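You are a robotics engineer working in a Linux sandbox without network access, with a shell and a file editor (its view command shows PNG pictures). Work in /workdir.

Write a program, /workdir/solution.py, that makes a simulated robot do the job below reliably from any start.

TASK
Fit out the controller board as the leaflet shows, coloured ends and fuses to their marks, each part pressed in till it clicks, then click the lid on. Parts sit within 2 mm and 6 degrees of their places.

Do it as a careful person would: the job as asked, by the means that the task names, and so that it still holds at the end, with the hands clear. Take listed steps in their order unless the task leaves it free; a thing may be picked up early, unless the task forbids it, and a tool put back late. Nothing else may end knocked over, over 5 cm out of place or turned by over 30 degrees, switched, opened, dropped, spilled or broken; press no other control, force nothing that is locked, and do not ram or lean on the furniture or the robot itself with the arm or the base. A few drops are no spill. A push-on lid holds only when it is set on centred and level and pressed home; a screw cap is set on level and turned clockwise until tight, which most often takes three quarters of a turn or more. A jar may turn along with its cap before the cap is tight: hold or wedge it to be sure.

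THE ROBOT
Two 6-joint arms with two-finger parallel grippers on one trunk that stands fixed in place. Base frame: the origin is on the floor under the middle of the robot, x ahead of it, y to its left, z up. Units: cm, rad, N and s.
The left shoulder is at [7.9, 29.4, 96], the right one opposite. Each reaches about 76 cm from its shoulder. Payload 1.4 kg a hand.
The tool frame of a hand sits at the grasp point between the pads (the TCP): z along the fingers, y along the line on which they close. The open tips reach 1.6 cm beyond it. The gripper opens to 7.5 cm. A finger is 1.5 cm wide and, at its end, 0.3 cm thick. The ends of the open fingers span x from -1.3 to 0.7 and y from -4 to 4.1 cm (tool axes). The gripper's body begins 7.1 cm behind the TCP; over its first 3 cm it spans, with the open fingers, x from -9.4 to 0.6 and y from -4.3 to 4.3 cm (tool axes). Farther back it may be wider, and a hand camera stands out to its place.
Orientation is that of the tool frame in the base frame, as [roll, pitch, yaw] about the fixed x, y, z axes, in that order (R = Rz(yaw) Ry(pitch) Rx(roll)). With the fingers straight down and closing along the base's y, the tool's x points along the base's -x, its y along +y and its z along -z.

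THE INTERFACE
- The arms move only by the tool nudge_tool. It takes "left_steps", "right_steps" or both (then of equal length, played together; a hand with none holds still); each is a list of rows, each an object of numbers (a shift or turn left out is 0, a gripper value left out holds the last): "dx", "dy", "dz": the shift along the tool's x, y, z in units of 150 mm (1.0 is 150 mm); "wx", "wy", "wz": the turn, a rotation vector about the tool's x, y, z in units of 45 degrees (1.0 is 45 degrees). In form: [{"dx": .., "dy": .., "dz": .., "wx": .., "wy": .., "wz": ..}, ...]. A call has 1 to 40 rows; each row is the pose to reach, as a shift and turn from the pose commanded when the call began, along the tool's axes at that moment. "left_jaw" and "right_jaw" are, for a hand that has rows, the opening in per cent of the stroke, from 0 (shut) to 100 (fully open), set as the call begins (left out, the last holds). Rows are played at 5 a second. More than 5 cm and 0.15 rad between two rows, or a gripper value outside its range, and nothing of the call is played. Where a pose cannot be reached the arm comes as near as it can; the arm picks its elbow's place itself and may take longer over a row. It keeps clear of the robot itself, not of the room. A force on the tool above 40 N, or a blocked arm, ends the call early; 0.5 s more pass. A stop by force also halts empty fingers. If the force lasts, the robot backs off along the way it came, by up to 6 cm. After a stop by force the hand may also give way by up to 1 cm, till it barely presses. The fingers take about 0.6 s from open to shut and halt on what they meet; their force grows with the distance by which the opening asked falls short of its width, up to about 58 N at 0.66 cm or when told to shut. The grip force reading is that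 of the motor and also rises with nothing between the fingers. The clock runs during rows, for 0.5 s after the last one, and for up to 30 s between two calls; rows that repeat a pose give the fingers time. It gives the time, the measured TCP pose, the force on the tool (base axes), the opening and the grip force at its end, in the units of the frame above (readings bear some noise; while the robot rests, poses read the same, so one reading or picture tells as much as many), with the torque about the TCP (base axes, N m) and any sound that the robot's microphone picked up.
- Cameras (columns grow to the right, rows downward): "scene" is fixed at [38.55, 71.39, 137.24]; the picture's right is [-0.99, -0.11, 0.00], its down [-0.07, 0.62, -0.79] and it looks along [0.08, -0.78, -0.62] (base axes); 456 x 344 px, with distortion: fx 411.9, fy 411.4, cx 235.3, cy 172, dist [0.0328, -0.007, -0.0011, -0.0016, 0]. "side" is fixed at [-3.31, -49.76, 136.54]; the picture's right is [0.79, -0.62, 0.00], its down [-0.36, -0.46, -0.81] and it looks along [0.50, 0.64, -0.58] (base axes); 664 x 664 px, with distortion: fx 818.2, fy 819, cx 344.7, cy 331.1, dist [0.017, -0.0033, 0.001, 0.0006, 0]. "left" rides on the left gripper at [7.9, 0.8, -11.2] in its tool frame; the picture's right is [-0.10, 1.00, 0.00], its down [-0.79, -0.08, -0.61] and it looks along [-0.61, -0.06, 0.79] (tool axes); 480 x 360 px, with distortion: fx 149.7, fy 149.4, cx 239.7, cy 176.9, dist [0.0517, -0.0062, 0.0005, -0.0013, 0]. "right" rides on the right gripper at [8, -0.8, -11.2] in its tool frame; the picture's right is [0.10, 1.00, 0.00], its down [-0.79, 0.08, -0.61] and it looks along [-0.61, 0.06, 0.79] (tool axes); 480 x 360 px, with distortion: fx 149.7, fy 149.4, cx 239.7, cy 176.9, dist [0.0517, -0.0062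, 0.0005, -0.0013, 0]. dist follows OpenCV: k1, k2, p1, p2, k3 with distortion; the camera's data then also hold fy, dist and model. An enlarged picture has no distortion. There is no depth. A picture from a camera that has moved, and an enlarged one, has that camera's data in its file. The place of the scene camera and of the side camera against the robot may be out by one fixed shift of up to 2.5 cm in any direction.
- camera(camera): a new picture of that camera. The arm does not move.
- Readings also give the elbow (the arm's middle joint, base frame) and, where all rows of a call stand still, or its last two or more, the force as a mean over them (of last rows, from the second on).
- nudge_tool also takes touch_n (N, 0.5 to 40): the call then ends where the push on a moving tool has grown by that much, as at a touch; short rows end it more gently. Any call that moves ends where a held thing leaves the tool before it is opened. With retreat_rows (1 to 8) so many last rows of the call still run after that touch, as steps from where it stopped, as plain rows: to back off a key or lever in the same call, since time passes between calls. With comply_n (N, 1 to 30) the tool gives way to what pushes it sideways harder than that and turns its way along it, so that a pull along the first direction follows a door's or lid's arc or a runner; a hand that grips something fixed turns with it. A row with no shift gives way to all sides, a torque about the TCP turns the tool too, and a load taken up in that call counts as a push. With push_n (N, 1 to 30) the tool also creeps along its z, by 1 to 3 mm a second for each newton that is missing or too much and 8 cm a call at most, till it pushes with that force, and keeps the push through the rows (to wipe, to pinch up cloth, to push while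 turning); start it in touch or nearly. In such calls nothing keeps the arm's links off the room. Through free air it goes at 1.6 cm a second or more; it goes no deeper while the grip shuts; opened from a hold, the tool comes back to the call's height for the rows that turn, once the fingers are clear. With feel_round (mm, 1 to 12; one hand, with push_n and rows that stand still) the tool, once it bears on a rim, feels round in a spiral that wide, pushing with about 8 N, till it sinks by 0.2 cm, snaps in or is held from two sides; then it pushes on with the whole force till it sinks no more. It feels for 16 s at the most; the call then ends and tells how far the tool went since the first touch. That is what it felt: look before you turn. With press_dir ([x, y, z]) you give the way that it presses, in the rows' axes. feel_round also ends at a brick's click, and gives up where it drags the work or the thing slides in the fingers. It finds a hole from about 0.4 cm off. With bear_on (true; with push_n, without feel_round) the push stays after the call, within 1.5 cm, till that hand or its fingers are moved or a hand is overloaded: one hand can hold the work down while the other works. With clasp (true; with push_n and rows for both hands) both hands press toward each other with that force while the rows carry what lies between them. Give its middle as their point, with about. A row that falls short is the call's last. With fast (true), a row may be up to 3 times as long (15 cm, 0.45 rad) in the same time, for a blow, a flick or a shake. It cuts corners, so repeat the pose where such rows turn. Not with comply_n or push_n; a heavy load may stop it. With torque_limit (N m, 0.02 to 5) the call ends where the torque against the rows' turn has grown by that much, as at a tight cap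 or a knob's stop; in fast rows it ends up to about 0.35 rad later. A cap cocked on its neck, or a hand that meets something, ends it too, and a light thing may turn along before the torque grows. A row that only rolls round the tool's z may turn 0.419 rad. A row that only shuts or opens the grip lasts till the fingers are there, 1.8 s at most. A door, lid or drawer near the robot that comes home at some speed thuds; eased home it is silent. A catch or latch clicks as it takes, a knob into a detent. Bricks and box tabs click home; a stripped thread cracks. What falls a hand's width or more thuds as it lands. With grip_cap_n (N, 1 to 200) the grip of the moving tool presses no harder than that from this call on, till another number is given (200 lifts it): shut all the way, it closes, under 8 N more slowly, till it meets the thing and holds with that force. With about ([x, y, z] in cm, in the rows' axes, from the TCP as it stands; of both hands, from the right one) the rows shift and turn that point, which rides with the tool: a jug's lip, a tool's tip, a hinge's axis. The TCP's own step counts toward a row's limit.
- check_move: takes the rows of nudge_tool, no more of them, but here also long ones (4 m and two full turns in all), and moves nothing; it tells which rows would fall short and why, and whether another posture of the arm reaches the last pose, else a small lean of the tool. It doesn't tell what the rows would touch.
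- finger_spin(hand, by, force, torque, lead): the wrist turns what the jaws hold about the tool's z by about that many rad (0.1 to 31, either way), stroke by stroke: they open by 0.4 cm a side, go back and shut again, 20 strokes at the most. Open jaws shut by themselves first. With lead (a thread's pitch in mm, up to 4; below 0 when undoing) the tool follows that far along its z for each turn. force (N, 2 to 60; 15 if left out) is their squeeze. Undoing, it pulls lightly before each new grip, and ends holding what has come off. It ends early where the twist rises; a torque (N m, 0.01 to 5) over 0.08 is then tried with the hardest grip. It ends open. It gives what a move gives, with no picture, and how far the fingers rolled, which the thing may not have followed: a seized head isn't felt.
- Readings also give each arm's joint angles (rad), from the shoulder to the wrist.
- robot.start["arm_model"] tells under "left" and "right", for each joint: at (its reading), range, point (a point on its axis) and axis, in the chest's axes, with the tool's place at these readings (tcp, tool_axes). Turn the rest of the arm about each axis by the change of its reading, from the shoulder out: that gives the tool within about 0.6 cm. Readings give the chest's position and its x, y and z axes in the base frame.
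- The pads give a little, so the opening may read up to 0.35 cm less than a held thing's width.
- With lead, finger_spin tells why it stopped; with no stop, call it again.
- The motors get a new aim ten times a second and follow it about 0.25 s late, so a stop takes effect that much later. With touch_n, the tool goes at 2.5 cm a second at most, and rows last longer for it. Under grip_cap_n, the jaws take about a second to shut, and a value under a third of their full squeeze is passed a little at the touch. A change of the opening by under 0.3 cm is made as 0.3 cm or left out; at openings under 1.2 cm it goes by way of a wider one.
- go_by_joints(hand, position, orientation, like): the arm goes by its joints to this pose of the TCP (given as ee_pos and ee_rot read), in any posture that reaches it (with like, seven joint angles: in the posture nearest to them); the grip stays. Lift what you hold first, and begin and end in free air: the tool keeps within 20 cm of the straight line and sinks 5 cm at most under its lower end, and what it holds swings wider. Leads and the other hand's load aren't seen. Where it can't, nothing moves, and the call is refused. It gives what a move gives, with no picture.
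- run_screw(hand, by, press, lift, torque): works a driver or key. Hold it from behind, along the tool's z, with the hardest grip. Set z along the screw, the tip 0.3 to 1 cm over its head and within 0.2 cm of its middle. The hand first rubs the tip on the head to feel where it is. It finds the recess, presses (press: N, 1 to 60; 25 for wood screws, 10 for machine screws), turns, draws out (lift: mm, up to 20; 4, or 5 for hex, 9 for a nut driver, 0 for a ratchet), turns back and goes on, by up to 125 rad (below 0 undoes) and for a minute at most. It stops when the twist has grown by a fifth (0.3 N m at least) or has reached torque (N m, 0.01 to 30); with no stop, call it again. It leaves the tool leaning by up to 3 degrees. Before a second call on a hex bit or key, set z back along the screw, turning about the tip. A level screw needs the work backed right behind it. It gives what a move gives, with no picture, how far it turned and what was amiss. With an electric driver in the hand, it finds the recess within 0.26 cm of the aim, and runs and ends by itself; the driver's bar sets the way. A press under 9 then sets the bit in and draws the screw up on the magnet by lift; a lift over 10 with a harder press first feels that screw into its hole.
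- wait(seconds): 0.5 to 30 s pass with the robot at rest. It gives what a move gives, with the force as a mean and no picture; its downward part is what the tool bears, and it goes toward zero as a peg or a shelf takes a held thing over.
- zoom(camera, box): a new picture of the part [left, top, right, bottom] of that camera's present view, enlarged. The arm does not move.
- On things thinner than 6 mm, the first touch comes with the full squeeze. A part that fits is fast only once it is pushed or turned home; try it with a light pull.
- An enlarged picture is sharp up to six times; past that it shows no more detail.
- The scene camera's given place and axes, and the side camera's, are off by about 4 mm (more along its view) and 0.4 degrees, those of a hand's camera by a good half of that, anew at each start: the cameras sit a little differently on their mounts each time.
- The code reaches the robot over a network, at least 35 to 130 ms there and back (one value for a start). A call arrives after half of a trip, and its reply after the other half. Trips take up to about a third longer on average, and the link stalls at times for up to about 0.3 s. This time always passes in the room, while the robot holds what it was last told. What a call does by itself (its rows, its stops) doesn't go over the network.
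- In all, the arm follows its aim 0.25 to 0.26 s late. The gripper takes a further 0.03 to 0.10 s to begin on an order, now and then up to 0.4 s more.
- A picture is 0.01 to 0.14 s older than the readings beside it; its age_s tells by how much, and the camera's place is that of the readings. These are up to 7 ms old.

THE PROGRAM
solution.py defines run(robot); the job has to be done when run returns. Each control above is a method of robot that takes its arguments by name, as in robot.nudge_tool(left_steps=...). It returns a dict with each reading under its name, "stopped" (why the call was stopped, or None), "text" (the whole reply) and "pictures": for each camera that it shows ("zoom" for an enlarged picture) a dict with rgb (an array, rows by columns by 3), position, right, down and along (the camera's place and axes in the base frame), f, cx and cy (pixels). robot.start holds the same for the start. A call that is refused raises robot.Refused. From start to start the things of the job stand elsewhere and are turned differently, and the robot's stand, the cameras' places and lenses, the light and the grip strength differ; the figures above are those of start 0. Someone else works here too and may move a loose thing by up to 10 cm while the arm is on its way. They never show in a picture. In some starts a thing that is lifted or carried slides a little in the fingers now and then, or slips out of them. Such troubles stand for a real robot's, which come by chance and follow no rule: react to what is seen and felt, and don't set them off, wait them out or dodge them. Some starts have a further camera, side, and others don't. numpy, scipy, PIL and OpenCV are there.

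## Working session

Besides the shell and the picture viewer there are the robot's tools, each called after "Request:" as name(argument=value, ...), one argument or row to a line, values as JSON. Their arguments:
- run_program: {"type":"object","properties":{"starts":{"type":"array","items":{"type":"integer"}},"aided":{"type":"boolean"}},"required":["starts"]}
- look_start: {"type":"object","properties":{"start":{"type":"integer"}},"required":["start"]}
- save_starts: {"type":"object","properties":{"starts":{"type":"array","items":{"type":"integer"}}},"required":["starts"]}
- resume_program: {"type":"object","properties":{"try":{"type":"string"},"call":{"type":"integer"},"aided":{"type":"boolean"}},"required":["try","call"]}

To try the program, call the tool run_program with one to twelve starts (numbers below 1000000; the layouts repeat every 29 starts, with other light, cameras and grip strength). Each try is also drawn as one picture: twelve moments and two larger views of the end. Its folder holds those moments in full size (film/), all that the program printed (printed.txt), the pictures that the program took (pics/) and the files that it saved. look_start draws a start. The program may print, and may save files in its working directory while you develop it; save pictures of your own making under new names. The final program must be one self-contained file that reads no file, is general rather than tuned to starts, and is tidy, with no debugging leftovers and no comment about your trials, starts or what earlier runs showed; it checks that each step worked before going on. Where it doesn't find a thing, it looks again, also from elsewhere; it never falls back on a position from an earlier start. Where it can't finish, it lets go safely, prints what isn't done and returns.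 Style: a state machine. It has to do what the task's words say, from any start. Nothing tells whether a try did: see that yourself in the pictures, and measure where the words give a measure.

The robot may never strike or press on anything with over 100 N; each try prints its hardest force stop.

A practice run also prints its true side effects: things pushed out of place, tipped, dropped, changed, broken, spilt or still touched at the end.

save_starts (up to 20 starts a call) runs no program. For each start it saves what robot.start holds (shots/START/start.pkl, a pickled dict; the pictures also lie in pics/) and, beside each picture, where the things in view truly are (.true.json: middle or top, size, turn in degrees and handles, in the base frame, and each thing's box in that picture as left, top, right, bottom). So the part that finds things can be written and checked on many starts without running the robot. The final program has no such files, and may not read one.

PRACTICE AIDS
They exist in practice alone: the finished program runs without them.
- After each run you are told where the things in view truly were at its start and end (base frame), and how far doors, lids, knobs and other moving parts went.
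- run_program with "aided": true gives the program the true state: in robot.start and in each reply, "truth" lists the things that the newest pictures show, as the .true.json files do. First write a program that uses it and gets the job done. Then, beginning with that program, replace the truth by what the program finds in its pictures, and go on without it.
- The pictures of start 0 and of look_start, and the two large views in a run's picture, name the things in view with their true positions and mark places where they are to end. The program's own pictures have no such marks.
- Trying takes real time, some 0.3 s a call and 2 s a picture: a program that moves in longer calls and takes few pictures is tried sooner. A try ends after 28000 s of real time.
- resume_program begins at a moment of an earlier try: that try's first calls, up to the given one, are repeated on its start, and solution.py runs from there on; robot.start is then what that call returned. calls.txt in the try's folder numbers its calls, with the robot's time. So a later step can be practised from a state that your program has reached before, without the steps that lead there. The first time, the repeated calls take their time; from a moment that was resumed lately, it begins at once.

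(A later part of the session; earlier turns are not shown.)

```bash
cd /workdir && cat src/d_kin.py src/e_belief.py src/f_arm.py
```

```text
# ----------------------------------------------------------------------------- kinematics

TURNING = [0, 1, 3, 4, 5, 6]


class Chain:
    """The six turning joints of an arm: base, shoulder, elbow, wrist pitch, wrist yaw, roll."""

    def __init__(self, start, side):
        model = start["arm_model"][side]
        chest = pose(np.array(start["chest axes"]).T, start["chest position"])
        self.at = np.array(model["at"])[TURNING]
        self.range = np.array(model["range"])[TURNING]
        self.points = apply(chest, np.array(model["point"])[TURNING])
        axes = np.array(model["axis"])[TURNING] @ chest[:3, :3].T
        self.axes = axes / norm(axes, axis=1)[:, None]
        u, _, vt = np.linalg.svd(np.array(model["tool_axes"]).T)
        self.tool = chest @ pose(u @ vt, model["tcp"])
        self.base = self.points[0]
        along = np.linalg.lstsq(np.c_[self.axes[4], -self.axes[5]], self.points[5] - self.points[4], rcond=None)[0]
        wrist = self.points[5] + along[1] * self.axes[5]
        self.wrist = apply(inv(self.tool), wrist)
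        ahead = np.cross(self.axes[1], (0, 0, 1))
        self.heading = np.arctan2(ahead[1], ahead[0])
        joints = (np.array([*self.points[1:4], wrist]) - self.base) @ (ahead + (0, 0, 1j))
        self.shoulder, self.links = joints[0], np.diff(joints)
        self.pointing = self.tool[:3, 2] @ (ahead + (0, 0, 1j))

    def forward(self, q):
        """The tool's pose, and per joint the twist of the tool (its own axes) for a unit turn."""
        T, lines = np.eye(4), []
        for point, axis, angle in zip(self.points, self.axes, q - self.at):
            lines.append((apply(T, point), T[:3, :3] @ axis))
            turn = rotation(axis * angle)
            T = T @ pose(turn, point - turn @ point)
        T = T @ self.tool
        points, axes = np.array(lines).transpose(1, 0, 2)
        return T, np.c_[np.cross(axes, T[:3, 3] - points) @ T[:3, :3], axes @ T[:3, :3]].T

    def inverse(self, T):
        """Joint angles (elbow up) for poses of the tool, and the reach (cm) left to spare."""
        R = T[..., :3, :3]
        wrist = R @ self.wrist + T[..., :3, 3] - self.base
        heading = np.arctan2(wrist[..., 1], wrist[..., 0])
        zero = np.zeros_like(heading)
        ahead = np.stack([np.cos(heading), np.sin(heading), zero], -1)
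        side = np.stack([-np.sin(heading), np.cos(heading), zero], -1)
        pointing = (R[..., 2] * ahead).sum(-1) + 1j * R[..., 2, 2]
        pitch = np.angle(pointing / self.pointing)
        goal = (norm(wrist[..., :2], axis=-1) + 1j * wrist[..., 2]
                - self.links[2] * np.exp(1j * pitch) - self.shoulder)
        upper, fore, far = abs(self.links[0]), abs(self.links[1]), abs(goal)
        rise = np.arccos(np.clip((upper ** 2 + far ** 2 - fore ** 2) / (2 * upper * far), -1, 1))
        elbow = upper * np.exp(1j * (np.angle(goal) + rise))
        first, second = np.angle(elbow / self.links[0]), np.angle((goal - elbow) / self.links[1])
        now, then = (side[..., None] * R).sum(-2), self.axes[1] @ self.tool[:3, :3]
        yaw = np.arcsin(np.clip(now[..., 2], -1, 1)) - np.arcsin(then[2])
        roll = np.arctan2(now[..., 0], now[..., 1]) - np.arctan2(then[0], then[1])
        yaw_sense = np.sign(np.cross(self.axes[4], self.tool[:3, 2]) @ self.axes[1])
        change = np.stack([wrap(heading - self.heading) * np.sign(self.axes[0, 2]), -first,
                           wrap(first - second), wrap(second - pitch), yaw * yaw_sense,
                           roll * np.sign(self.axes[5] @ self.tool[:3, 2])], -1)
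        return self.at + change, upper + fore - far

    def joints(self, T):
        """The inverse for one pose, polished so that forward gives that pose back."""
        q = self.inverse(T)[0]
        for _ in range(2):
            here, rates = self.forward(q)
            scale = np.array([1, 1, 1, 25, 25, 25])
            rates = rates * scale[:, None]
            q = q + np.linalg.solve(rates.T @ rates + 0.3 * np.eye(6), rates.T @ (scale * twist_of(inv(here) @ T)))
        return q

    def slack(self, T):
        """Room that poses leave to the arm's limits, in cm of reach or tenths of a rad."""
        q, spare = self.inverse(T)
        return np.minimum(spare, 10 * np.minimum(q - self.range[:, 0], self.range[:, 1] - q).min(-1))


# ----------------------------------------------------------------------------- belief

class Belief:
    """One Kalman filter over the arms' calibration and the poses of all things."""

    def __init__(self):
        self.covariance = np.zeros((0, 0))
        self.blocks = []

    def add(self, covariance, correct):
        """A new block of unknowns; correct is called with each change of their estimate."""
        span = slice(len(self.covariance), len(self.covariance) + len(covariance))
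        self.covariance = np.pad(self.covariance, (0, len(covariance)))
        self.covariance[span, span] = covariance
        self.blocks.append((span, correct))
        return span

    def fade(self, span, keep, added):
        """Keep only that share of what is known of each unknown, and add new doubt."""
        keep = np.broadcast_to(keep, len(added))
        self.covariance[span] *= keep[:, None]
        self.covariance[:, span] *= keep
        self.covariance[span, span] += added

    def rates(self, span, rates=np.eye(6)):
        full = np.zeros((len(rates), len(self.covariance)))
        full[:, span] = rates
        return full

    def spread(self, rates):
        return rates @ self.covariance @ rates.T

    def update(self, rates, information, pull):
        """Take in a measurement, given as its information matrix and that times its surprise."""
        cross = self.covariance @ rates.T
        gain = cross @ inv(np.eye(len(pull)) + information @ rates @ cross)
        step = gain @ pull
        self.covariance -= gain @ information @ cross.T
        self.covariance = (self.covariance + self.covariance.T) / 2
        for span, correct in self.blocks:
            correct(step[span])


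def evidence(spread, information, pull):
    """The log likelihood of a measurement, up to a constant, of a pose that has that spread."""
    blend = np.eye(len(pull)) + information @ spread
    return 0.5 * (pull @ spread @ np.linalg.solve(blend, pull) - np.linalg.slogdet(blend)[1])


class Frame:
    """An uncertain pose, in the room or relative to a parent such as a hand."""

    def __init__(self, belief, local, covariance, parent=None):
        self.belief, self.local, self.parent = belief, local, parent
        self.span = belief.add(covariance, self.correct)

    def correct(self, step):
        self.local = self.local @ twisted(step)

    @property
    def pose(self):
        return self.local if self.parent is None else self.parent.pose @ self.local

    def rates(self):
        """The twist of this frame per unknown of the belief."""
        own = self.belief.rates(self.span)
        return own if self.parent is None else own + adjoint(inv(self.local)) @ self.parent.rates()

    def seen_from(self, other):
        T = inv(other.pose) @ self.pose
        return T, self.rates() - adjoint(inv(T)) @ other.rates()

    def place(self, parent, local, covariance):
        self.parent, self.local = parent, local
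        self.belief.fade(self.span, 0.0, covariance)

    def loosen(self, covariance):
        self.belief.fade(self.span, 1.0, covariance)


class Thing(Frame):
    """A frame with a shape.  It has no parent while its whereabouts are unknown."""

    def __init__(self, belief, shape, kind=None):
        super().__init__(belief, np.eye(4), doubt(1, 1))
        self.shape, self.kind = shape, kind

    @property
    def middle(self):
        return apply(self.pose, (self.shape.low + self.shape.high) / 2)

    def corners(self, margin=0.0):
        size = self.shape.high - self.shape.low
        return apply(self.pose, self.shape.low + size / 2 + CORNER_SIGNS * (size / 2 + margin))


# ----------------------------------------------------------------------------- arms

STROKE = 7.5
GRIP_FORCE = 40
PINCH = np.array([-0.05, 0.0, 0.85])
OFFSET_SPREAD = np.array([0.7, 1.0, 1.0, 4.0, 2.0, 2.0]) * DEG
PLAY_SPREAD = np.array([0.13, 0.15, 0.15, 0.3, 0.3, 0.3]) * DEG
FRICTION_LAG = np.array([0.06, 0.3, 0.25, 0.6, 0.45, 0.8]) * DEG


class Arm:
    """An arm with its gripper and camera.  Its pose is the belief of where the tool truly is."""

    def __init__(self, rig, side):
        self.rig, self.side, self.belief = rig, side, rig.belief
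        self.chain = Chain(rig.robot.start, side)
        self.command = self.reading()
        self.angles = self.chain.joints(self.command)
        self.errors = np.zeros(15)
        self.span = self.belief.add(np.diag(np.r_[1.5, 0.7, 0.7, OFFSET_SPREAD, PLAY_SPREAD] ** 2), self.correct)
        self.lens = rig.robot.start["pictures"][side]
        self.given_mount = inv(self.command) @ picture_pose(self.lens)
        self.camera = Frame(self.belief, self.given_mount, doubt(0.3, 0.3), self)
        self.correct(self.errors)

    def correct(self, step):
        """The errors are a shift of the whole arm, lasting joint offsets and passing ones."""
        self.errors = self.errors + step
        T, self.joint_rates = self.chain.forward(self.angles + self.errors[3:9] + self.errors[9:])
        self.pose = shift(*self.errors[:3]) @ T

    def rates(self):
        shifts = np.r_[self.pose[:3, :3].T, np.zeros((3, 3))]
        return self.belief.rates(self.span, np.c_[shifts, self.joint_rates, self.joint_rates])

    def read(self, name):
        return self.rig.readings[f"{self.side}_{name}"]

    def reading(self):
        return pose(Rotation.from_euler("xyz", self.read("ee_rot")).as_matrix(), self.read("ee_pos"))

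    @property
    def opening(self):
        return self.read("grip_width")

    @property
    def push(self):
        """The upward force on the tool."""
        return self.rig.readings.get(f"{self.side}_mean force", self.read("wrist_force"))[2]

    def follow(self, reading):
        """Take in a new reading; the passing errors are forgotten as the arm moves on."""
        angles = self.chain.joints(reading)
        travel = abs(angles - self.angles).max()
        keep = np.exp(-min(travel / 0.02, 0.12) - travel / 0.5)
        self.angles = angles
        self.belief.fade(self.span, np.r_[np.ones(9), np.full(6, keep)],
                         np.diag(np.r_[np.full(3, 0.03 ** 2 * travel), PLAY_SPREAD ** 2 * 0.2 * travel,
                                       PLAY_SPREAD ** 2 * (1 - keep ** 2)]))
        self.correct(np.r_[np.zeros(9), (keep - 1) * self.errors[9:]])

    def angles_for(self, goal):
        """The joint readings at which the tool truly stands at goal."""
        return self.chain.joints(shift(*-self.errors[:3]) @ goal) - self.errors[3:9] - self.errors[9:]

    def aim(self, goal):
        """The command that brings the tool to goal, with a lead against each joint's friction."""
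        angles = self.angles_for(goal)
        return self.chain.forward(angles + FRICTION_LAG * np.tanh(3 * (angles - self.angles) / FRICTION_LAG))[0]

    def play(self, commands, opening=None, **options):
        units = np.r_[15.0, 15.0, 15.0, np.full(3, np.pi / 4)]
        rows = [dict(zip(("dx", "dy", "dz", "wx", "wy", "wz"), map(float, twist_of(inv(self.command) @ T) / units)))
                for T in commands]
        options[f"{self.side}_steps"] = rows
        if opening is not None:
            options[f"{self.side}_jaw"] = float(np.clip(100 * opening / STROKE, 0, 100))
        reply = self.rig.take(self.rig.robot.nudge_tool(**options))
        self.command = self.reading() if reply["stopped"] else commands[-1]
        return not reply["stopped"]

    def way(self, start, end, pace):
        """Eased rows, of pace (cm) at most, straight for the pads and within the wrist's range."""
        first, last = self.chain.joints(start), self.chain.joints(end)
        gap = apply(end, PINCH) - apply(start, PINCH)
        knots = [start] + [self.chain.forward(first + u * (last - first))[0] for u in (0.25, 0.5, 0.75)] + [end]
        if abs(last - first).max() < 0.5:
            knots = [start, end]
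        turn = max(norm(rotation_vector(inv(A) @ B)) for A, B in zip(knots, knots[1:])) * (len(knots) - 1)
        count = int(1.5 * max(norm(gap) / pace, turn / 0.14)) + 1
        rows = []
        for u in np.arange(1, count + 1) / count:
            eased = u * u * (3 - 2 * u)
            knot = min(int(eased * (len(knots) - 1)), len(knots) - 2)
            turned = between(knots[knot], knots[knot + 1], eased * (len(knots) - 1) - knot)
            rows.append(pose(turned[:3, :3], apply(start, PINCH) + eased * gap) @ shift(*-PINCH))
        return rows

    def glide(self, *commands, pace=2.5, hold=1, **options):
        """Command straight moves from one pose to the next; False if they were cut short."""
        rows = [row for A, B in zip((self.command, *commands), commands) for row in self.way(A, B, pace)]
        rows += rows[-1:] * hold
        return all(self.play(rows[i:i + 40], **options) for i in range(0, len(rows), 40))

    def move(self, goal, **options):
        return self.glide(self.aim(goal), **options)

    def rise(self, height, **options):
        return self.move(shift(z=height) @ self.pose, pace=1.0, **options)

    def grip(self, opening, rows=4):
        return self.play([self.command] * rows, opening, grip_cap_n=GRIP_FORCE)

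    def wiggle(self, command, radius):
        """Go to a command and circle in on it, which frees the joints and a part that binds."""
        circle = [shift(r * np.cos(i * np.pi / 3), r * np.sin(i * np.pi / 3)) @ command
                  for i, r in enumerate(np.linspace(radius, radius / 4, 14))]
        return self.play(self.way(self.command, command, 0.3) + (circle if radius else []) + [command] * 3)

    def snap(self, points):
        """An enlarged picture from the hand's camera that takes in those points."""
        whole = np.array(self.lens["rgb"].shape[1::-1])
        seen = apply(inv(self.camera.pose), points)
        rays = seen[:, :2] / np.maximum(seen[:, 2:], 1.0)
        squares = np.minimum((rays ** 2).sum(1, keepdims=True), 3.0)
        k1, k2 = self.lens.get("dist", (0, 0))[:2]
        pixels = rays * (1 + k1 * squares + k2 * squares ** 2) * self.lens["f"] + (self.lens["cx"], self.lens["cy"])
        size = np.rint(whole * np.clip((np.ptp(pixels, axis=0) / whole).max(), 1 / 6, 1))
        corner = np.clip(np.rint((pixels.min(0) + pixels.max(0) - size) / 2), 0, whole - size)
        box = [int(v) for v in (*corner, *(corner + size))]
        picture = self.rig.robot.zoom(camera=self.side, box=box)["pictures"]["zoom"]
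        self.follow(picture_pose(picture) @ inv(self.given_mount))
        return View(picture, self.camera.pose)


class Rig:
    """The robot, its latest readings, and the belief about it and the things before it."""

    def __init__(self, robot):
        self.robot, self.readings = robot, robot.start
        self.belief = Belief()
        self.arms = [Arm(self, side) for side in ("left", "right")]
        self.things = []
        self.clicks = 0

    def other(self, arm):
        return self.arms[arm is self.arms[0]]

    def add(self, shape, kind=None):
        self.things.append(Thing(self.belief, shape, kind))
        return self.things[-1]

    def known(self, *but):
        return [thing for thing in self.things if thing.parent and thing not in but]

    def take(self, reply):
        self.readings = reply
        self.clicks += any(sound in str(reply.get("heard")) for sound in ("snap", "click"))
        for arm in self.arms:
            arm.follow(arm.reading())
        return reply

    def bodies(self, arm, but=None):
        """All that an arm's camera may see, its own hand first, in that camera's axes."""
        eye = inv(arm.camera.pose)
        return ([(finger_shape(one.opening), eye @ one.pose) for one in (arm, self.other(arm))]
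                + [(thing.shape, eye @ thing.pose) for thing in self.known(but)])

    def observe(self, arm, view, thing, least=0.45, jump=None, only_jump=False):
        """Fit a thing near where it is believed to be and, if it shows, update the belief.

        jump is the covariance of a move that it may have made; it counts if the picture speaks for it.
        """
        guess, rates = thing.seen_from(arm.camera)
        spread = self.belief.spread(rates)
        wide = spread if jump is None else spread + jump
        seen = measure(view, thing.shape, guess, wide, self.bodies(arm, thing), least)
        if seen.found:
            if evidence(wide, seen.information, seen.pull) > evidence(spread, seen.information, seen.pull) + 3:
                thing.loosen(jump)
            elif only_jump:
                return seen
            self.belief.update(rates, seen.information, seen.pull)
        return seen

    def observe_fingers(self, arm):
        """Learn from a picture of the fingers how the camera sits on the hand."""
        view = arm.snap(around(arm.pose[:3, 3], 5.5))
        rates = -adjoint(arm.camera.local) @ self.belief.rates(arm.camera.span)
        seen = measure(view, *self.bodies(arm)[0], self.belief.spread(rates), (), 0.55)
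        if seen.found:
            self.belief.update(rates, seen.information, seen.pull)
        return seen
```

```bash
cd /workdir && cat src/g_plan.py src/h_scene.py
```

```text
# ----------------------------------------------------------------------------- planning

DOWN = pose(np.diag([-1.0, 1.0, -1.0]))
PAD = 0.75
BARRED = 100.0
DETOUR = 2.5
HAND_BALLS = np.array([(x, y, -7.6, 0.5) for x in (-8.9, -4.4, 0.1) for y in (-3.8, 0, 3.8)]
                      + [(8.8, 0, -12.2, 2.3), (-4.4, 0, -16.6, 5.0), (-4.4, 0, -24.0, 5.5)])
FINGER_POINTS = np.array([(-0.8, 0.2, 1.6), (0.7, 0.2, 1.6), (-1.3, 0.5, 0.4), (0.7, 0.5, 0.4), (-2.5, 0.75, -1.3),
                          (-0.8, 0.75, -1.3), (0.8, 0.75, -1.3), (-4.0, 1.2, -2.6), (0.9, 1.2, -2.6), (-6.5, 2.0, -4.8)])


def hand(pinch, heading, lean):
    """The tool's pose with its pads at a point, its fingers leaning from straight down toward heading."""
    return shift(*pinch) @ spin(z=heading) @ spin(y=-lean) @ DOWN @ shift(*-PINCH)


class Grasp:
    """A way to hold a part: the tool's pose in the part's axes, and the width between the pads."""

    def __init__(self, heading, lean, middle, floor, width, cost):
        self.lean, self.width = lean, width
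        self.tool = hand((0, middle, floor + PAD * (abs(np.sin(lean)) + np.cos(lean))), heading, lean)
        self.cost = cost + ((lean - 12 * DEG) / (22 * DEG)) ** 2


class Kind:
    """A sort of part.  Its holds, across x and across y, give the y of the pads' middle,
    the lowest that they may reach, the width there and a cost."""

    def __init__(self, name, shape, holds, mouth, seat, two_way=False, upright=None):
        self.name, self.shape, self.mouth, self.seat = name, shape, mouth, seat
        self.upright = upright or shape
        self.turns = [np.eye(4), spin(z=np.pi)] if two_way else [np.eye(4)]
        self.grasps = [Grasp(heading * DEG, lean * DEG, *holds[heading % 180 == 0])
                       for heading in (0, 90, 180, 270) for lean in range(-25, 51, 5)]
        (x0, y0), (x1, y1) = shape.low[:2], shape.high[:2]
        ends = [(x0, y0, 0), (x1, y0, 0), (x1, y1, 0), (x0, y1, 0)]
        self.rim = np.concatenate([np.linspace(a, b, int(norm(np.subtract(a, b)) / 1.5) + 1, endpoint=False)
                                   for a, b in zip(ends, ends[1:] + ends[:1])])


DRIVER = Kind("motor driver", driver_shape(), [(0.25, 1.3, 1.0, 0), (0, 0.9, 1.94, 1)], 1.75, 1.17)
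FUSES = {paint: Kind(f"{paint} fuse", Shape(fuse_solids(paint), 3), [(0, 0.95, 1.8, 3), (0, 0.95, 0.43, 0)], 1.75, 1.17,
                     True, Shape(fuse_solids(paint) + holder_solids(), 4)) for paint in FUSE_SOCKETS}
TERMINAL = Kind("terminal block", terminal_shape(), [(-0.05, 1.15, 1.98, 0), (0, 1.15, 1.32, 0)], 1.9, 1.05)
RELAY = Kind("relay", relay_shape(), [(0, 1.1, 1.73, 0), (0, 1.1, 2.23, 0)], 1.78, 1.17, True)
RADIO = Kind("radio module", radio_shape(), [(0.15, 1.15, 1.69, 0), (0.4, 1.15, 2.3, 0.5)], 1.72, 1.14)
LID = Kind("lid", lid_shape(), [(0, 4.65, 4.9, 0), (0, 4.65, 4.9, 0)], 1.55, 0.8, True)
LEAFLET = [[(DRIVER, socket) for socket in DRIVER_SOCKETS],
           [(FUSES[paint], socket) for paint, socket in FUSE_SOCKETS.items()],
           [(TERMINAL, socket) for socket in TERMINAL_SOCKETS],
           [(RELAY, RELAY_SOCKET), (RADIO, RADIO_SOCKET)],
           [(LID, (0.0, 0.0))]]


class Slot:
    """A place on the board, and the part that has clicked into it."""

    def __init__(self, kind, socket):
        self.kind, self.part = kind, None
        self.seats = [shift(*socket, kind.seat) @ turn for turn in kind.turns]


class Transfer:
    """One carry of a part to a goal in the axes of its ground: into a slot, or else onto the tray."""

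    def __init__(self, cost, part, arm, grasp, ground, goal, slot=None):
        self.cost, self.part, self.arm, self.grasp = cost, part, arm, grasp
        self.ground, self.goal, self.slot = ground, goal, slot


def box_gap(points, thing):
    """How far points lie outside the box around a thing."""
    local = apply(inv(thing.pose), points)
    beyond = np.maximum(thing.shape.low - local, local - thing.shape.high)
    return norm(np.maximum(beyond, 0), axis=-1) + np.minimum(beyond.max(-1), 0)


def shortfall(room, ample, least):
    """A cost that is 0 with ample room, grows as it shrinks, and bars less than the least."""
    part = np.maximum((ample - room) / (ample - least), 0)
    return 4 * part ** 2 + BARRED * (part > 1)


class Planner:
    """Weighs the arms' ways to hold and carry a part, for reach and for room around the hand."""

    def __init__(self, rig, board, tray):
        self.rig, self.board, self.tray = rig, board, tray

    def gaps(self, points, part):
        """The distance from points to the table and to all things on it but the part."""
        gaps = [box_gap(points, thing) for thing in self.rig.known(part, self.board, self.tray)]
        return np.min([points[..., 2] - self.tray.pose[2, 3] - TRAY_FLOOR + 0.1, *gaps], 0)

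    def hand_room(self, tools, openings, part):
        """The room around the fingers and around the rest of the hand, which also keeps
        above whatever may stand to the left and right of the work."""
        fingers = FINGER_POINTS + np.broadcast_to(openings, len(tools))[:, None, None] * np.array([0, 0.5, 0])
        local = np.concatenate([fingers, fingers * (1, -1, 1), np.tile(HAND_BALLS[:, :3], (len(tools), 1, 1))], 1)
        points = local @ tools[:, :3, :3].transpose(0, 2, 1) + tools[:, None, :3, 3]
        gaps, count = self.gaps(points, part), 2 * len(FINGER_POINTS)
        work = np.r_[self.board.corners(), self.tray.corners()]
        balls = points[:, count:]
        aside = np.maximum(work[:, 1].min() - balls[..., 1], balls[..., 1] - work[:, 1].max())
        outside = np.maximum(3.0 - aside, balls[..., 2] - work[:, 2].min() - 7.0)
        return gaps[:, :count].min(1), (np.minimum(gaps[:, count:], outside) - HAND_BALLS[:, 3]).min(1)

    def costs(self, part, places, grasps):
        """The cost of holding a part, per place, arm and grasp."""
        tools = np.array(places)[:, None] @ np.array([grasp.tool for grasp in grasps])
        slack = [np.minimum(arm.chain.slack(tools), arm.chain.slack(shift(z=4.0) @ tools) + 0.3) for arm in self.rig.arms]
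        cost = shortfall(np.stack(slack, 1), 3.5, 0.7) + np.array([grasp.cost for grasp in grasps]) / 2
        place, grasp = np.nonzero((cost < BARRED).any(1))
        if len(place):
            openings = np.array([g.width + 1.0 for g in grasps])
            fingers, rest = self.hand_room(tools[place, grasp], openings[grasp], part)
            cost[place, :, grasp] += (shortfall(fingers, 0.4, 0.0) + shortfall(rest, 2.0, 0.3))[:, None]
        return cost

    def spots(self, part):
        """Poses on the tray where a part may be stood, and what their tightness costs."""
        half = self.tray.shape.high[:2] - 0.4
        step = 1.0 if part.kind is LID else 2.0
        spots = np.array([flat_pose(x, y, TRAY_FLOOR, yaw * DEG) for x in np.arange(-14, 14.1, step)
                          for y in np.arange(-11, 11.1, step) for yaw in range(0, 360 // len(part.kind.turns), 30)])
        rims = part.kind.rim @ spots[:, :3, :3].transpose(0, 2, 1) + spots[:, None, :3, 3]
        room = (half - abs(rims[..., :2])).min((1, 2))
        for thing in self.rig.known(part, self.tray):
            room = np.minimum(room, box_gap(apply(self.tray.pose, rims + (0, 0, 0.3)), thing).min(1))
        cost = shortfall(room, 1.8, 0.6) / 2
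        return spots[room > 0.6], cost[room > 0.6]

    def transfer(self, part, costs, ground, goals, slot=None):
        goal, arm, grasp = np.unravel_index(costs.argmin(), costs.shape)
        return Transfer(costs.min(), part, self.rig.arms[arm], part.kind.grasps[grasp], ground, goals[goal], slot)

    def plan(self, parts, slots):
        """The next carry toward filling the slots, by way of a spot on the tray where that is easier."""
        picks = [self.costs(part, [part.pose], part.kind.grasps)[0] for part in parts]
        fits = [self.costs(None, [self.board.pose @ seat for seat in slot.seats], slot.kind.grasps) for slot in slots]
        table = np.array([[min((pick + fit).min(), pick.min() + fit.min() + DETOUR + 1) if part.kind is slot.kind else 1e6
                           for slot, fit in zip(slots, fits)] for part, pick in zip(parts, picks)])
        i, j = min(zip(*linear_sum_assignment(table)), key=lambda pair: table[pair])
        part, slot = parts[i], slots[j]
        best = self.transfer(part, picks[i] + fits[j], self.board, slot.seats, slot)
        if part.kind not in FUSES.values() and best.cost > picks[i].min() + fits[j].min() + DETOUR:
            spots, tightness = self.spots(part)
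            if len(spots):
                stands = self.costs(part, self.tray.pose @ spots, part.kind.grasps)
                onward = (stands + fits[j].min(0)).min((1, 2)) + tightness + DETOUR
                detour = self.transfer(part, picks[i] + stands + onward[:, None, None], self.tray, spots)
                best = min(best, detour, key=lambda transfer: transfer.cost)
        return best if best.cost < BARRED else None


# ----------------------------------------------------------------------------- scene

TABLE_BELOW_CHEST = 22.0
RESTING = doubt((0.4, 0.4, 0.02), (0.15, 0.15, 3))
VAGUE = doubt((1.5, 1.5, 0.02), (0.1, 0.1, 6))


class Scene:
    """The things of the job, and how they are found in pictures."""

    def __init__(self, rig):
        self.rig = rig
        level = rig.robot.start["chest position"][2] - TABLE_BELOW_CHEST
        self.table = Frame(rig.belief, shift(z=level), doubt((0, 0, 1.5), 0))
        self.board, self.tray = rig.add(board_shape()), rig.add(tray_shape())
        self.parts = [rig.add(kind.shape, kind) for step in LEAFLET for kind, _ in step]
        self.lid = self.parts[-1]
        self.holders = {kind: rig.add(Shape(holder_solids())) for kind in FUSES.values()}

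    @property
    def level(self):
        return self.table.pose[2, 3]

    def floor(self, point):
        """The height over the table of what a part would rest on there."""
        inside = (abs(apply(inv(self.tray.pose), point)[:2]) < self.tray.shape.high[:2]).all()
        return TRAY_FLOOR if inside or not self.tray.parent else 0.0

    def missing(self):
        return [part for part in self.parts[:-1] if not part.parent]

    def rest(self, thing, T, covariance):
        """Believe that a thing stands upright about there."""
        height = self.floor(T[:3, 3]) - thing.shape.low[2] if thing.kind else 0.0
        thing.place(self.table, flat_pose(*T[:2, 3], height, yaw_of(T)), covariance)

    def seek_large(self, arm, view, thing, middle, half):
        """Where within the arms' reach a view may show the board, the tray or the lid."""
        patch = Patch(view, (*middle[:2], self.level + 1), half, half / 90, self.rig.bodies(arm)[:2])
        matches = patch.seek(thing.shape, [shift(z=self.level)], 15 * DEG, 4)
        return [match for match in matches if match.share > 0.2
                and min(norm(match.pose[:2, 3] - one.chain.base[:2]) for one in self.rig.arms) < 66]

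    def confirm_large(self, arm, thing):
        """Find a thing anew in an enlarged picture around where it is thought to be."""
        view = arm.snap(thing.corners(4.0))
        for match in self.seek_large(arm, view, thing, thing.middle, 30)[:1]:
            self.rest(thing, match.pose, VAGUE)
            if self.rig.observe(arm, view, thing, 0.55).found:
                return self.rig.observe(arm, arm.snap(thing.corners(1.0)), thing, 0.55).found
        return False

    def spot_parts(self, arm, middle):
        """Look for the missing parts in an enlarged picture around a point."""
        middle = np.array([*middle[:2], self.level + 1.7])
        view = arm.snap(middle + 11.5 * np.array([(np.cos(a), np.sin(a), 0) for a in np.arange(8) * np.pi / 4]))
        patch = Patch(view, middle, 12.0, 0.11, self.rig.bodies(arm))
        kinds = dict.fromkeys(part.kind for part in self.parts[:-1] if part.parent is not self.board)
        matches = [(match, kind) for kind in kinds
                   for match in patch.seek(kind.upright, [shift(z=self.level + TRAY_FLOOR)], 30 * DEG, 7)]
        taken = [part.middle for part in self.parts[:-1] if part.parent]
        for match, kind in sorted(matches, key=lambda pair: -pair[0].area * pair[0].share):
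            corners = apply(match.pose, kind.upright.corners).reshape(-1, 3)
            spot = (corners.min(0) + corners.max(0)) / 2
            if match.share < 0.35 or any(norm(spot - other) < 1.8 for other in taken):
                continue
            taken.append(spot)
            part = next((part for part in self.missing() if part.kind is kind), None)
            if part and view.inside(view.project(apply(inv(view.pose), corners)), 12).all() and abs(spot - middle).max() < 10:
                part.shape = kind.upright
                self.rest(part, match.pose, RESTING)
                if not self.rig.observe(arm, view, part, 0.4).found:
                    part.parent = None

    def confirm_part(self, arm, view, part):
        """Measure a part in a close view, and make sure of which way round it is."""
        part.loosen(RESTING)
        if len(part.kind.turns) == 1:
            guess, rates = part.seen_from(arm.camera)
            middle = (part.shape.low + part.shape.high) / 2
            flip = shift(*middle) @ spin(z=np.pi) @ shift(*-middle)
            counts = [measure(view, part.shape, T, self.rig.belief.spread(rates), self.rig.bodies(arm, part), 0).count
                      for T in (guess, guess @ flip)]
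            if counts[1] > counts[0]:
                part.place(self.table, part.local @ flip, RESTING)
        return self.rig.observe(arm, view, part).found
```

```bash
cd /workdir && cat src/i_job.py; cat dev/trace.py dev/stop.py dev/replay.py dev/lib.py v/sm.py v/pp.py
```

```text
# ----------------------------------------------------------------------------- the job

class GiveUp(Exception):
    """The job cannot be finished."""


class Job:
    """The state machine.  Each state is a method that returns the next one."""

    def __init__(self, robot):
        self.rig = Rig(robot)
        self.scene = Scene(self.rig)
        self.planner = Planner(self.rig, self.scene.board, self.scene.tray)
        self.steps = [[Slot(*entry) for entry in step] for step in LEAFLET]
        self.transfer = self.part = self.arm = self.eye = self.hint = None
        self.setbacks = collections.Counter()
        self.misses = 0

    def run(self):
        state = self.calibrate
        try:
            while state:
                state = state()
        except GiveUp as reason:
            print(f"Stopped: {reason}.")

    # ---- moves and looks that the states share

    def setback(self, what, most):
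        self.setbacks[what, self.part] += 1
        if self.setbacks[what, self.part] > most:
            raise GiveUp(what)

    def travel(self, arm, goal, opening=None):
        """Rise, cross at the least height that clears all things, and come down to goal."""
        load = self.part if self.part and self.part.parent is arm else None
        for height in np.arange(6.0, 14.0, 1.5):
            up, down = (shift(z=max(0.0, self.scene.level + height - apply(T, PINCH)[2])) for T in (arm.pose, goal))
            if not (self.scene.board.parent and self.scene.tray.parent):
                continue
            path = np.array(arm.way(up @ arm.pose, down @ goal, 1.0))
            room = np.min(self.planner.hand_room(path, opening or arm.opening, load))
            if load:
                room = min(room, *(self.planner.gaps(apply(T @ load.local, load.kind.rim), load).min() for T in path))
            if room > 1.3:
                break
        end = arm.aim(goal)
        return arm.glide(up @ arm.command, down @ end, end, hold=4, opening=opening)

    def park(self, arm):
        goal = hand(arm.chain.base + (19, 4 * np.sign(arm.chain.base[1]), 4), 0, 0)
        if norm(arm.pose[:3, 3] - goal[:3, 3]) > 5:
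            self.travel(arm, goal)

    def nearest_first(self, point):
        return sorted(self.rig.arms, key=lambda arm: norm(point - arm.chain.base))

    def face(self, arm, target, distance, elevation, swing=0.0):
        """Bring an empty hand's camera to look down at a point, past its fingers."""
        way = target - arm.chain.base
        heading = np.arctan2(way[1], way[0]) + swing
        tool = hand((0, 0, 0), heading, min(75 * DEG - elevation, 32 * DEG))
        eye = target + distance * apply(spin(z=heading), (-np.cos(elevation), 0, np.sin(elevation)))
        goal = shift(*eye - apply(tool, arm.camera.local[:3, 3])) @ tool
        for _ in range(20):
            if arm.chain.slack(goal) < 2:
                inward = arm.chain.base + 30 * way / norm(way) - goal[:3, 3]
                goal = shift(*inward[:2] / norm(inward[:2])) @ goal
        self.travel(arm, goal, STROKE)

    def tool_for(self, height, aside=(0.0, 0.0)):
        """The tool's pose that holds the part that high over its goal."""
        return self.transfer.ground.pose @ self.transfer.goal @ shift(*aside, height) @ inv(self.part.local)

    def offset(self):
        """The part's pose in the axes of its goal."""
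        return inv(self.transfer.ground.pose @ self.transfer.goal) @ self.part.pose

    def close_up(self, eye, margin=0.0):
        if self.part.kind is LID:
            return eye.snap(self.part.corners(1.0 + margin))
        return eye.snap(around(apply(self.part.pose, (0, 0, 0.7)), 3.8 + margin))

    def slip_doubt(self, slide, turn_deg):
        """The covariance of the held part's sliding and turning between the pads."""
        rates = adjoint(inv(self.part.local) @ shift(*PINCH))
        return rates @ doubt((slide, 0.04, slide), (1, turn_deg, 1)) @ rates.T

    def watch(self):
        """Look at the held part and at the board under it; False if the part does not show."""
        view = self.close_up(self.eye)
        if self.transfer.slot:
            self.scene.board.loosen(doubt((0.015, 0.015, 0), (0, 0, 0.05)))
            self.rig.observe(self.eye, view, self.scene.board, 0.35, doubt((0.25, 0.25, 0), (0, 0, 1.5)))
        if self.eye is not self.arm:
            self.part.loosen(doubt(0.05, 0.3))
        return self.rig.observe(self.eye, view, self.part, 0.35, self.slip_doubt(0.15, 4), self.eye is self.arm).found

    def overlook(self, arm, point, swing=0.0):
        self.park(self.rig.other(arm))
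        self.face(arm, np.array([*point[:2], self.scene.level]), 37, 57 * DEG, swing)

    def locate(self, thing):
        """Find the board, the tray or the lid: roughly in a wide view, then from over it."""
        for swing, arm in itertools.product((0.0, 0.5, -0.5), (self.eye, self.rig.other(self.eye))):
            ahead = arm.chain.base * (1, 0.4, 1) + (40, 0, 0)
            thing.parent = None
            self.overlook(arm, ahead, swing)
            view = arm.snap(around(arm.pose[:3, 3], 30))
            for match in self.scene.seek_large(arm, view, thing, ahead * (1, 0, 1), 45)[:2]:
                self.eye = self.nearest_first(match.pose[:3, 3])[0]
                self.overlook(self.eye, match.pose[:3, 3], swing)
                self.scene.rest(thing, match.pose, VAGUE)
                if self.scene.confirm_large(self.eye, thing):
                    return
                thing.parent = None
        raise GiveUp("the board, the tray or the lid is not to be seen")

    def holding(self):
        return self.arm.opening > 0.6 * self.transfer.grasp.width

    # ---- the states

    def calibrate(self):
        """Let each hand's camera see its own open fingers."""
        for self.eye in self.rig.arms[::-1]:
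            for swing in (0.0, 0.5, -0.5):
                self.overlook(self.eye, self.eye.chain.base * (1, 0.4, 1) + (40, 0, 0), swing)
                if self.rig.observe_fingers(self.eye).found:
                    break
            else:
                raise GiveUp(f"the {self.eye.side} camera does not show its fingers")
        return self.survey

    def survey(self):
        """Find the large things, and let both hands see them so that they agree on where they are."""
        scene = self.scene
        for thing in (scene.board, scene.lid, scene.tray):
            if not thing.parent:
                self.locate(thing)
        self.hint = (2 * scene.tray.middle + scene.board.middle) / 3
        for self.eye in (self.eye, self.rig.other(self.eye)):
            self.overlook(self.eye, self.hint)
            for thing in (scene.tray, scene.board):
                self.rig.observe(self.eye, self.eye.snap(thing.corners(3.0)), thing, 0.5)
        return self.search

    def search(self):
        """Look for the missing parts around the hint, from one place after another."""
        steps = sorted(itertools.product((0, -13, 13), (0, 13, -13), (0,)), key=lambda step: abs(step[0]) + 1.1 * abs(step[1]))
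        for swing, arm in itertools.product((0.0, 0.6, -0.6), (self.eye, self.rig.other(self.eye))):
            if self.scene.missing():
                self.overlook(arm, self.hint, swing)
            for step in steps:
                if self.scene.missing():
                    self.scene.spot_parts(arm, self.hint + step)
        return self.choose

    def choose(self):
        slots = next(filter(None, ([slot for slot in step if not slot.part] for step in self.steps)), None)
        if not slots:
            return self.finish
        kinds = [slot.kind for slot in slots]
        parts = [part for part in self.scene.parts if part.kind in kinds and part.parent is self.scene.table]
        self.transfer = parts and self.planner.plan(parts, slots)
        if not self.transfer:
            self.setback(f"no {kinds[0].name} is to be found within reach", 1)
            return self.survey
        self.part, self.arm = self.transfer.part, self.transfer.arm
        self.eye, self.misses = self.arm, 0
        return self.approach

    def approach(self):
        """Hover over the part and see that it is still there."""
        arm, part, grasp = self.arm, self.part, self.transfer.grasp
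        self.park(self.rig.other(arm))
        self.travel(arm, shift(z=3.8) @ part.pose @ grasp.tool, grasp.width + 1.3)
        if self.scene.confirm_part(arm, self.close_up(arm, 0.8), part):
            off = twist_of(inv(arm.pose) @ shift(z=3.8) @ part.pose @ grasp.tool)
            if norm(off[:3]) < 2.5 and norm(off[3:]) < 15 * DEG:
                return self.straddle
            self.setback(f"the hand does not get over the {part.kind.name}", 3)
            return self.choose
        self.setback(f"the {part.kind.name} is not where it was seen", 5)
        return self.forget

    def forget(self):
        self.hint, self.part.parent = self.part.middle, None
        return self.survey if self.part.kind is LID else self.search

    def straddle(self):
        """Bring the open fingers down on both sides of the part."""
        arm, part, grasp = self.arm, self.part, self.transfer.grasp
        for height in (1.7, 0.5, 0.0, 0.0, 0.0, 0.0):
            arm.move(shift(z=height) @ part.pose @ grasp.tool, pace=0.7, hold=2)
            self.rig.observe(arm, self.close_up(arm), part, 0.35)
            off = apply(arm.pose, PINCH) - apply(part.pose @ grasp.tool, PINCH)
            if height == 0 and abs(off[2]) < 0.1 and abs(off @ arm.pose[:3, 1]) < 0.12 and norm(off) < 0.22:
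                break
        return self.take

    def take(self):
        """Grip and lift the part; the pads centre and square it."""
        arm, part, grasp = self.arm, self.part, self.transfer.grasp
        arm.grip(0, 7)
        if abs(arm.opening - grasp.width) > 0.25:
            self.setback(f"the {part.kind.name} cannot be gripped", 4)
            arm.grip(grasp.width + 1.3)
            arm.rise(3.5)
            return self.forget
        pads = inv(arm.pose @ shift(*PINCH))
        planned = inv(grasp.tool @ shift(*PINCH))
        held = twisted(twist_of(pads @ part.pose @ inv(planned)) * (1, 0, 1, 0, 1, 0)) @ planned
        if part.shape is not part.kind.shape:
            self.scene.holders[part.kind].place(self.scene.table, part.local, RESTING)
            part.shape = part.kind.shape
        part.place(arm, shift(*PINCH) @ held, doubt(0, 0))
        part.loosen(self.slip_doubt(0.06, 1.5))
        arm.rise(1.5)
        if not self.holding():
            return self.lose
        self.rig.observe(arm, self.close_up(arm), part, 0.35, self.slip_doubt(0.2, 5))
        return self.carry

    def carry(self):
        """Bring the part over its goal."""
        arm, part, board = self.arm, self.part, self.scene.board
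        if part.kind is LID and self.transfer.slot:
            self.travel(arm, self.tool_for(8.0))
            self.eye = self.rig.other(arm)
            self.face(self.eye, board.middle, 42, 33 * DEG)
        else:
            self.travel(arm, self.tool_for(3.3))
        if not self.holding():
            return self.lose
        if not self.transfer.slot:
            return self.set_down
        board.loosen(doubt((0.3, 0.3, 0), (0, 0, 1)))
        points = board.corners(1.0) if part.kind is LID else around(apply(board.pose, self.transfer.goal[:3, 3] / 2), 9)
        self.rig.observe(self.eye, self.eye.snap(points), board)
        return self.align

    def align(self):
        """Line the part up just over the mouth of its socket."""
        kind = self.part.kind
        heights = [3.5, 1.2] if kind is LID and not self.misses else [0.9] if not self.misses else []
        for height in heights + [0.3] * 4:
            self.arm.move(self.tool_for(kind.mouth - kind.seat + height), pace=0.7, hold=2)
            if not self.holding():
                return self.lose
            self.watch()
            if height == 0.3 and norm((apply(self.offset(), kind.rim) - kind.rim)[:, :2], axis=1).max() < 0.13:
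                break
        return self.press

    def press(self):
        """Push the part in, a little harder each time and keeping it centred, till it clicks."""
        arm, kind = self.arm, self.part.kind
        depth, clicks = kind.mouth - kind.seat, self.rig.clicks
        turn = 2.4 * self.misses
        aside = 0.06 * np.sqrt(max(self.misses - 1, 0)) * np.array([np.cos(turn), np.sin(turn)])
        command, radius = arm.aim(self.tool_for(depth - 0.4, aside)), 0.0
        for _ in range(12):
            moved = arm.wiggle(command, radius)
            force = arm.push if moved else np.inf
            self.watch()
            left = self.offset()[2, 3]
            if self.rig.clicks > clicks and left < 0.25:
                self.transfer.slot.part = self.part
                return self.release
            astray = self.offset()[:2, 3] - aside
            if force > 31 or (force > 13 and left > depth - 0.25 and norm(astray) > 0.2):
                break
            back = self.part.pose[:2, :2] @ np.clip(-0.8 * astray, -0.25, 0.25)
            command = shift(*back, -np.clip((34 - force) / 50, 0.15, 0.3)) @ command
            radius = 0.35 if force > 5 else 0.0
        self.misses += 1
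        self.setback(f"the {kind.name} does not click in", 5)
        return self.align

    def set_down(self):
        """Stand the part on the tray."""
        self.watch()
        self.arm.move(self.tool_for(0.7), pace=0.7, hold=3)
        free = self.arm.push
        self.arm.move(self.tool_for(0.2), pace=0.3, hold=3)
        for _ in range(8):
            if self.arm.push > free + 2.5:
                break
            self.arm.glide(shift(z=-0.15) @ self.arm.command, hold=3)
        return self.release

    def release(self):
        """Ease off, open the fingers a little and draw them straight up."""
        arm, part = self.arm, self.part
        if self.transfer.slot:
            arm.move(self.tool_for(0.0), pace=0.4, hold=2)
        arm.grip(arm.opening + 0.9)
        if self.transfer.slot:
            part.place(self.scene.board, self.transfer.goal, doubt(0.1, 1.5))
        else:
            self.scene.rest(part, part.pose, RESTING)
        arm.rise(3.5, hold=2)
        return self.inspect

    def inspect(self):
        view = self.close_up(self.eye)
        if self.transfer.slot:
            self.rig.observe(self.eye, view, self.scene.board, 0.35)
        self.rig.observe(self.eye, view, self.part)
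        return self.choose

    def lose(self):
        self.setback(f"the {self.part.kind.name} keeps slipping away", 3)
        return self.forget

    def finish(self):
        for arm in self.rig.arms:
            self.park(arm)


def run(robot):
    Job(robot).run()
# ---- dev tracing
import pickle, time, sys, traceback
np.set_printoptions(precision=2, suppress=True, linewidth=200)
LOG=[]
def say(*a): LOG.append(' '.join(str(x) for x in a))
def tw(T):
    t=twist_of(T); return '[%5.2f %5.2f %5.2f|%4.1f %4.1f %4.1f]'%(*t[:3],*t[3:]/DEG)
def extra(r):
    return ' / '.join(l for l in r['text'].split('\n') if l and not l.startswith(('left_','right_','chest','time','left joints','right joints')))
class Rec:
    def __init__(s, robot):
        s.robot=robot; s.start=robot.start; s.Refused=robot.Refused; s.log=[]; s.truth=robot.start.get('truth'); s.npic=0
    def strip(s,r):
        r=dict(r); r['pictures']={k:{a:b for a,b in p.items() if a!='rgb'} for k,p in (r.get('pictures') or {}).items()}; return r
    def __getattr__(s,n):
        def f(**k):
            r=getattr(s.robot,n)(**k); s.log.append((n,k,s.strip(r)))
            if r.get('truth'): s.truth=r['truth']
            if r.get('pictures'): s.npic+=1
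            elif n=='nudge_tool':
                h='left' if 'left_steps' in k else 'right'
                s.last='F%s w%.2f'%(np.array(r.get(h+'_mean force',r[h+'_wrist_force'])).round(0),r[h+'_grip_width'])
                if extra(r): say('    !',len(s.log),extra(r)[:200])
            return r
        return f
    def save(s): pickle.dump((s.strip(s.start),s.log),open('rec.pkl','wb'))
JOB=[None]
def _trace(name):
    f=getattr(Job,name)
    def g(self):
        JOB[0]=self; say(' ',name,'#%d'%len(self.rig.robot.log)); r=f(self)
        t=self.transfer
        if name=='choose' and t and r.__name__=='approach':
            say('==',t.part.kind.name,t.arm.side,'head %d lean %d cost %.1f'%(round(yaw_of(t.grasp.tool@inv(DOWN))/DEG),round(t.grasp.lean/DEG),t.cost),'at',t.part.pose[:3,3].round(1),'to','slot' if t.slot else 'tray',(t.ground.pose@t.goal)[:2,3].round(1))
        return r
    g.__name__=name; setattr(Job,name,g)
_n=list(Job.__dict__)
for n in _n[_n.index('calibrate'):]:
    if not n.startswith('_'): _trace(n)
_obs=Rig.observe
def _observe(self,arm,view,thing,*a,**k):
    f=_obs(self,arm,view,thing,*a,**k); j=JOB[0]
    s='    p%d %s %.2f/%d%s'%(self.robot.npic,thing.kind.name[:5] if thing.kind else 'board' if thing is j.scene.board else 'other',f.share,f.count,'' if f.found else ' MISS')
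    if thing is j.part and j.transfer:
        G=j.transfer.grasp.tool
        if thing.parent is j.scene.table: s+=' tool'+tw(inv(thing.pose)@j.arm.pose@inv(G))
        else:
            if norm(j.offset()[:2,3])<3: s+=' off'+tw(j.offset())
            if thing.parent is j.arm: s+=' held'+tw(G@thing.local)
        s+=' '+self.robot.last
    elif thing is not j.scene.board or not j.transfer: s+=' at(%.1f %.1f %.2f %.0f)'%(*thing.pose[:3,3],yaw_of(thing.pose)/DEG)
    if LOG[-1].startswith('    p%d '%self.robot.npic): LOG[-1]+=s[s.index(' ',5):]
    else: say(s)
    return f
Rig.observe=_observe
_of=Rig.observe_fingers
def _ofn(self,arm):
    f=_of(self,arm); say('    p%d fingers %.2f/%d'%(self.robot.npic,f.share,f.count),tw(inv(arm.given_mount)@arm.camera.local)); return f
Rig.observe_fingers=_ofn
_run=run
def run(robot):
    robot=Rec(robot); t0=time.process_time()
    try: _run(robot)
    except Exception: say(traceback.format_exc()); raise
    finally:
        say('cpu',time.process_time()-t0,'pics',robot.npic)
        if type(robot.robot).__name__!='Replay': robot.save(); open('trace.txt','w').write('\n'.join(LOG)+'\n')
_ch=Job.choose
def choose(self):
    _ch(self); return None
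Job.choose=choose
import sys; sys.path.insert(0,'/workdir/dev')
from lib import *
import lib
exec(open('/workdir/dev/trace.py').read(),lib.__dict__)
class End(Exception): pass
class Replay:
    """feeds recorded replies back; skips ahead to the next call of the asked sort"""
    Refused=RuntimeError
    def __init__(s,d,upto=10**9):
        s.start,s.calls=pickle.load(open(d+'/rec.pkl','rb')); s.fs=pics(d); s.i=0; s.n=0; s.upto=upto; s.lastr=s.start
        for p in s.start['pictures'].values(): p['rgb']=np.zeros((360,480,3),np.uint8)
    def zoom(s,**k):
        while s.i<len(s.calls) and s.calls[s.i][0]!='zoom': s.lastr=s.calls[s.i][2]; lib.JOB[0].rig.take(s.lastr); s.i+=1
        if s.i>=len(s.calls) or s.n>=s.upto: raise End
        n,kk,r=s.calls[s.i]; s.i+=1
        if kk['camera']!=k['camera']: print('diverged at picture',s.n+1); raise End
        r['pictures']['zoom']['rgb']=load(s.fs[s.n])['rgb']; s.n+=1; return r
    def nudge_tool(s,**k):
        if s.i>=len(s.calls): raise End
        if s.calls[s.i][0]=='nudge_tool': s.lastr=s.calls[s.i][2]; s.i+=1
        return s.lastr
def replay(d,upto=10**9):
    lib.LOG.clear()
    try: lib.run(Replay(d,upto))
    except End: lib.LOG.pop(-2)
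    return lib.JOB[0]
if __name__=='__main__':
    replay(sys.argv[1],int(sys.argv[2]) if len(sys.argv)>2 else 10**9); print('\n'.join(lib.LOG))
import sys,glob,os,json,pickle,time
sys.path.insert(0,'/workdir/dev')
from u import load
from PIL import Image
from types import SimpleNamespace as NS
exec(compile(''.join(open(f).read() for f in sorted(glob.glob('/workdir/src/*.py'))),'solution.py','exec'))
np.set_printoptions(precision=2,suppress=True,linewidth=200)
_s=open('/workdir/dev/pm.py').read(); exec(_s[_s.index('def tpose'):])
def pics(d): return sorted([f for f in glob.glob(d+'/pics/*.png') if not os.path.basename(f).startswith('000_')],key=lambda f:int(os.path.basename(f).split('_')[0]))
LAY=pickle.load(open('/workdir/dev/layouts.pkl','rb'))
def xyy(T): return '(%.1f %.1f %.2f %.0f)'%(*T[:3,3],yaw_of(T)/DEG)
import sys,re
for d in sys.argv[1:]:
    print(d); cur=''
    for l in open(d+'/trace.txt'):
        if l.startswith('=='):
            print(cur); w=l.split(); i=w.index('head'); cur=' %s %s%s/%s%s'%(w[1][:5],w[i-1][0].upper(),w[i+1],w[i+3],'>' if ' tray ' in l else ':')
        elif l.startswith('    p'): cur+='?' if 'MISS' in l else '.'
        elif l.startswith('    !'): cur+='*' if l.strip().endswith('heard: snap') and 'stop' not in l else '!{'+l.strip()[2:70]+'}'
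        elif re.match(r'  \w+ #',l):
            n=l.split()[0]; cur+=' '+{'approach':'a','straddle':'s','take':'t','carry':'c','align':'A','press':'P','release':'r','inspect':'i','choose':'','set_down':'d'}.get(n,n.upper())
        elif l.startswith('cpu'): cur+='\n '+l.strip()
    print(cur)
# pp.py run cols cell i j k / a:b:c  -> v/a.png montage of pictures by number (1-based)
import sys,glob,os
from PIL import Image, ImageDraw
d,cols,s=sys.argv[1],int(sys.argv[2]),int(sys.argv[3])
fs=sorted([f for f in glob.glob(d+'/pics/*.png') if not os.path.basename(f).startswith('000_')],key=lambda f:int(os.path.basename(f).split('_')[0]))
idx=[]
for a in sys.argv[4:]: idx+=list(range(*map(int,a.split(':')))) if ':' in a else [int(a)]
idx=[i if i>0 else len(fs)+1+i for i in idx]
ims=[Image.open(fs[i-1]).convert('RGB') for i in idx]; ims=[im.resize((s,int(im.size[1]*s/im.size[0])),Image.LANCZOS) for im in ims]
h=max(im.size[1] for im in ims); W=Image.new('RGB',(s*cols,h*((len(ims)+cols-1)//cols)))
for i,im in enumerate(ims):
    ImageDraw.Draw(im).text((2,2),str(idx[i]),fill=(255,255,0)); W.paste(im,((i%cols)*s,(i//cols)*h))
W.save('/workdir/v/a.png')
```

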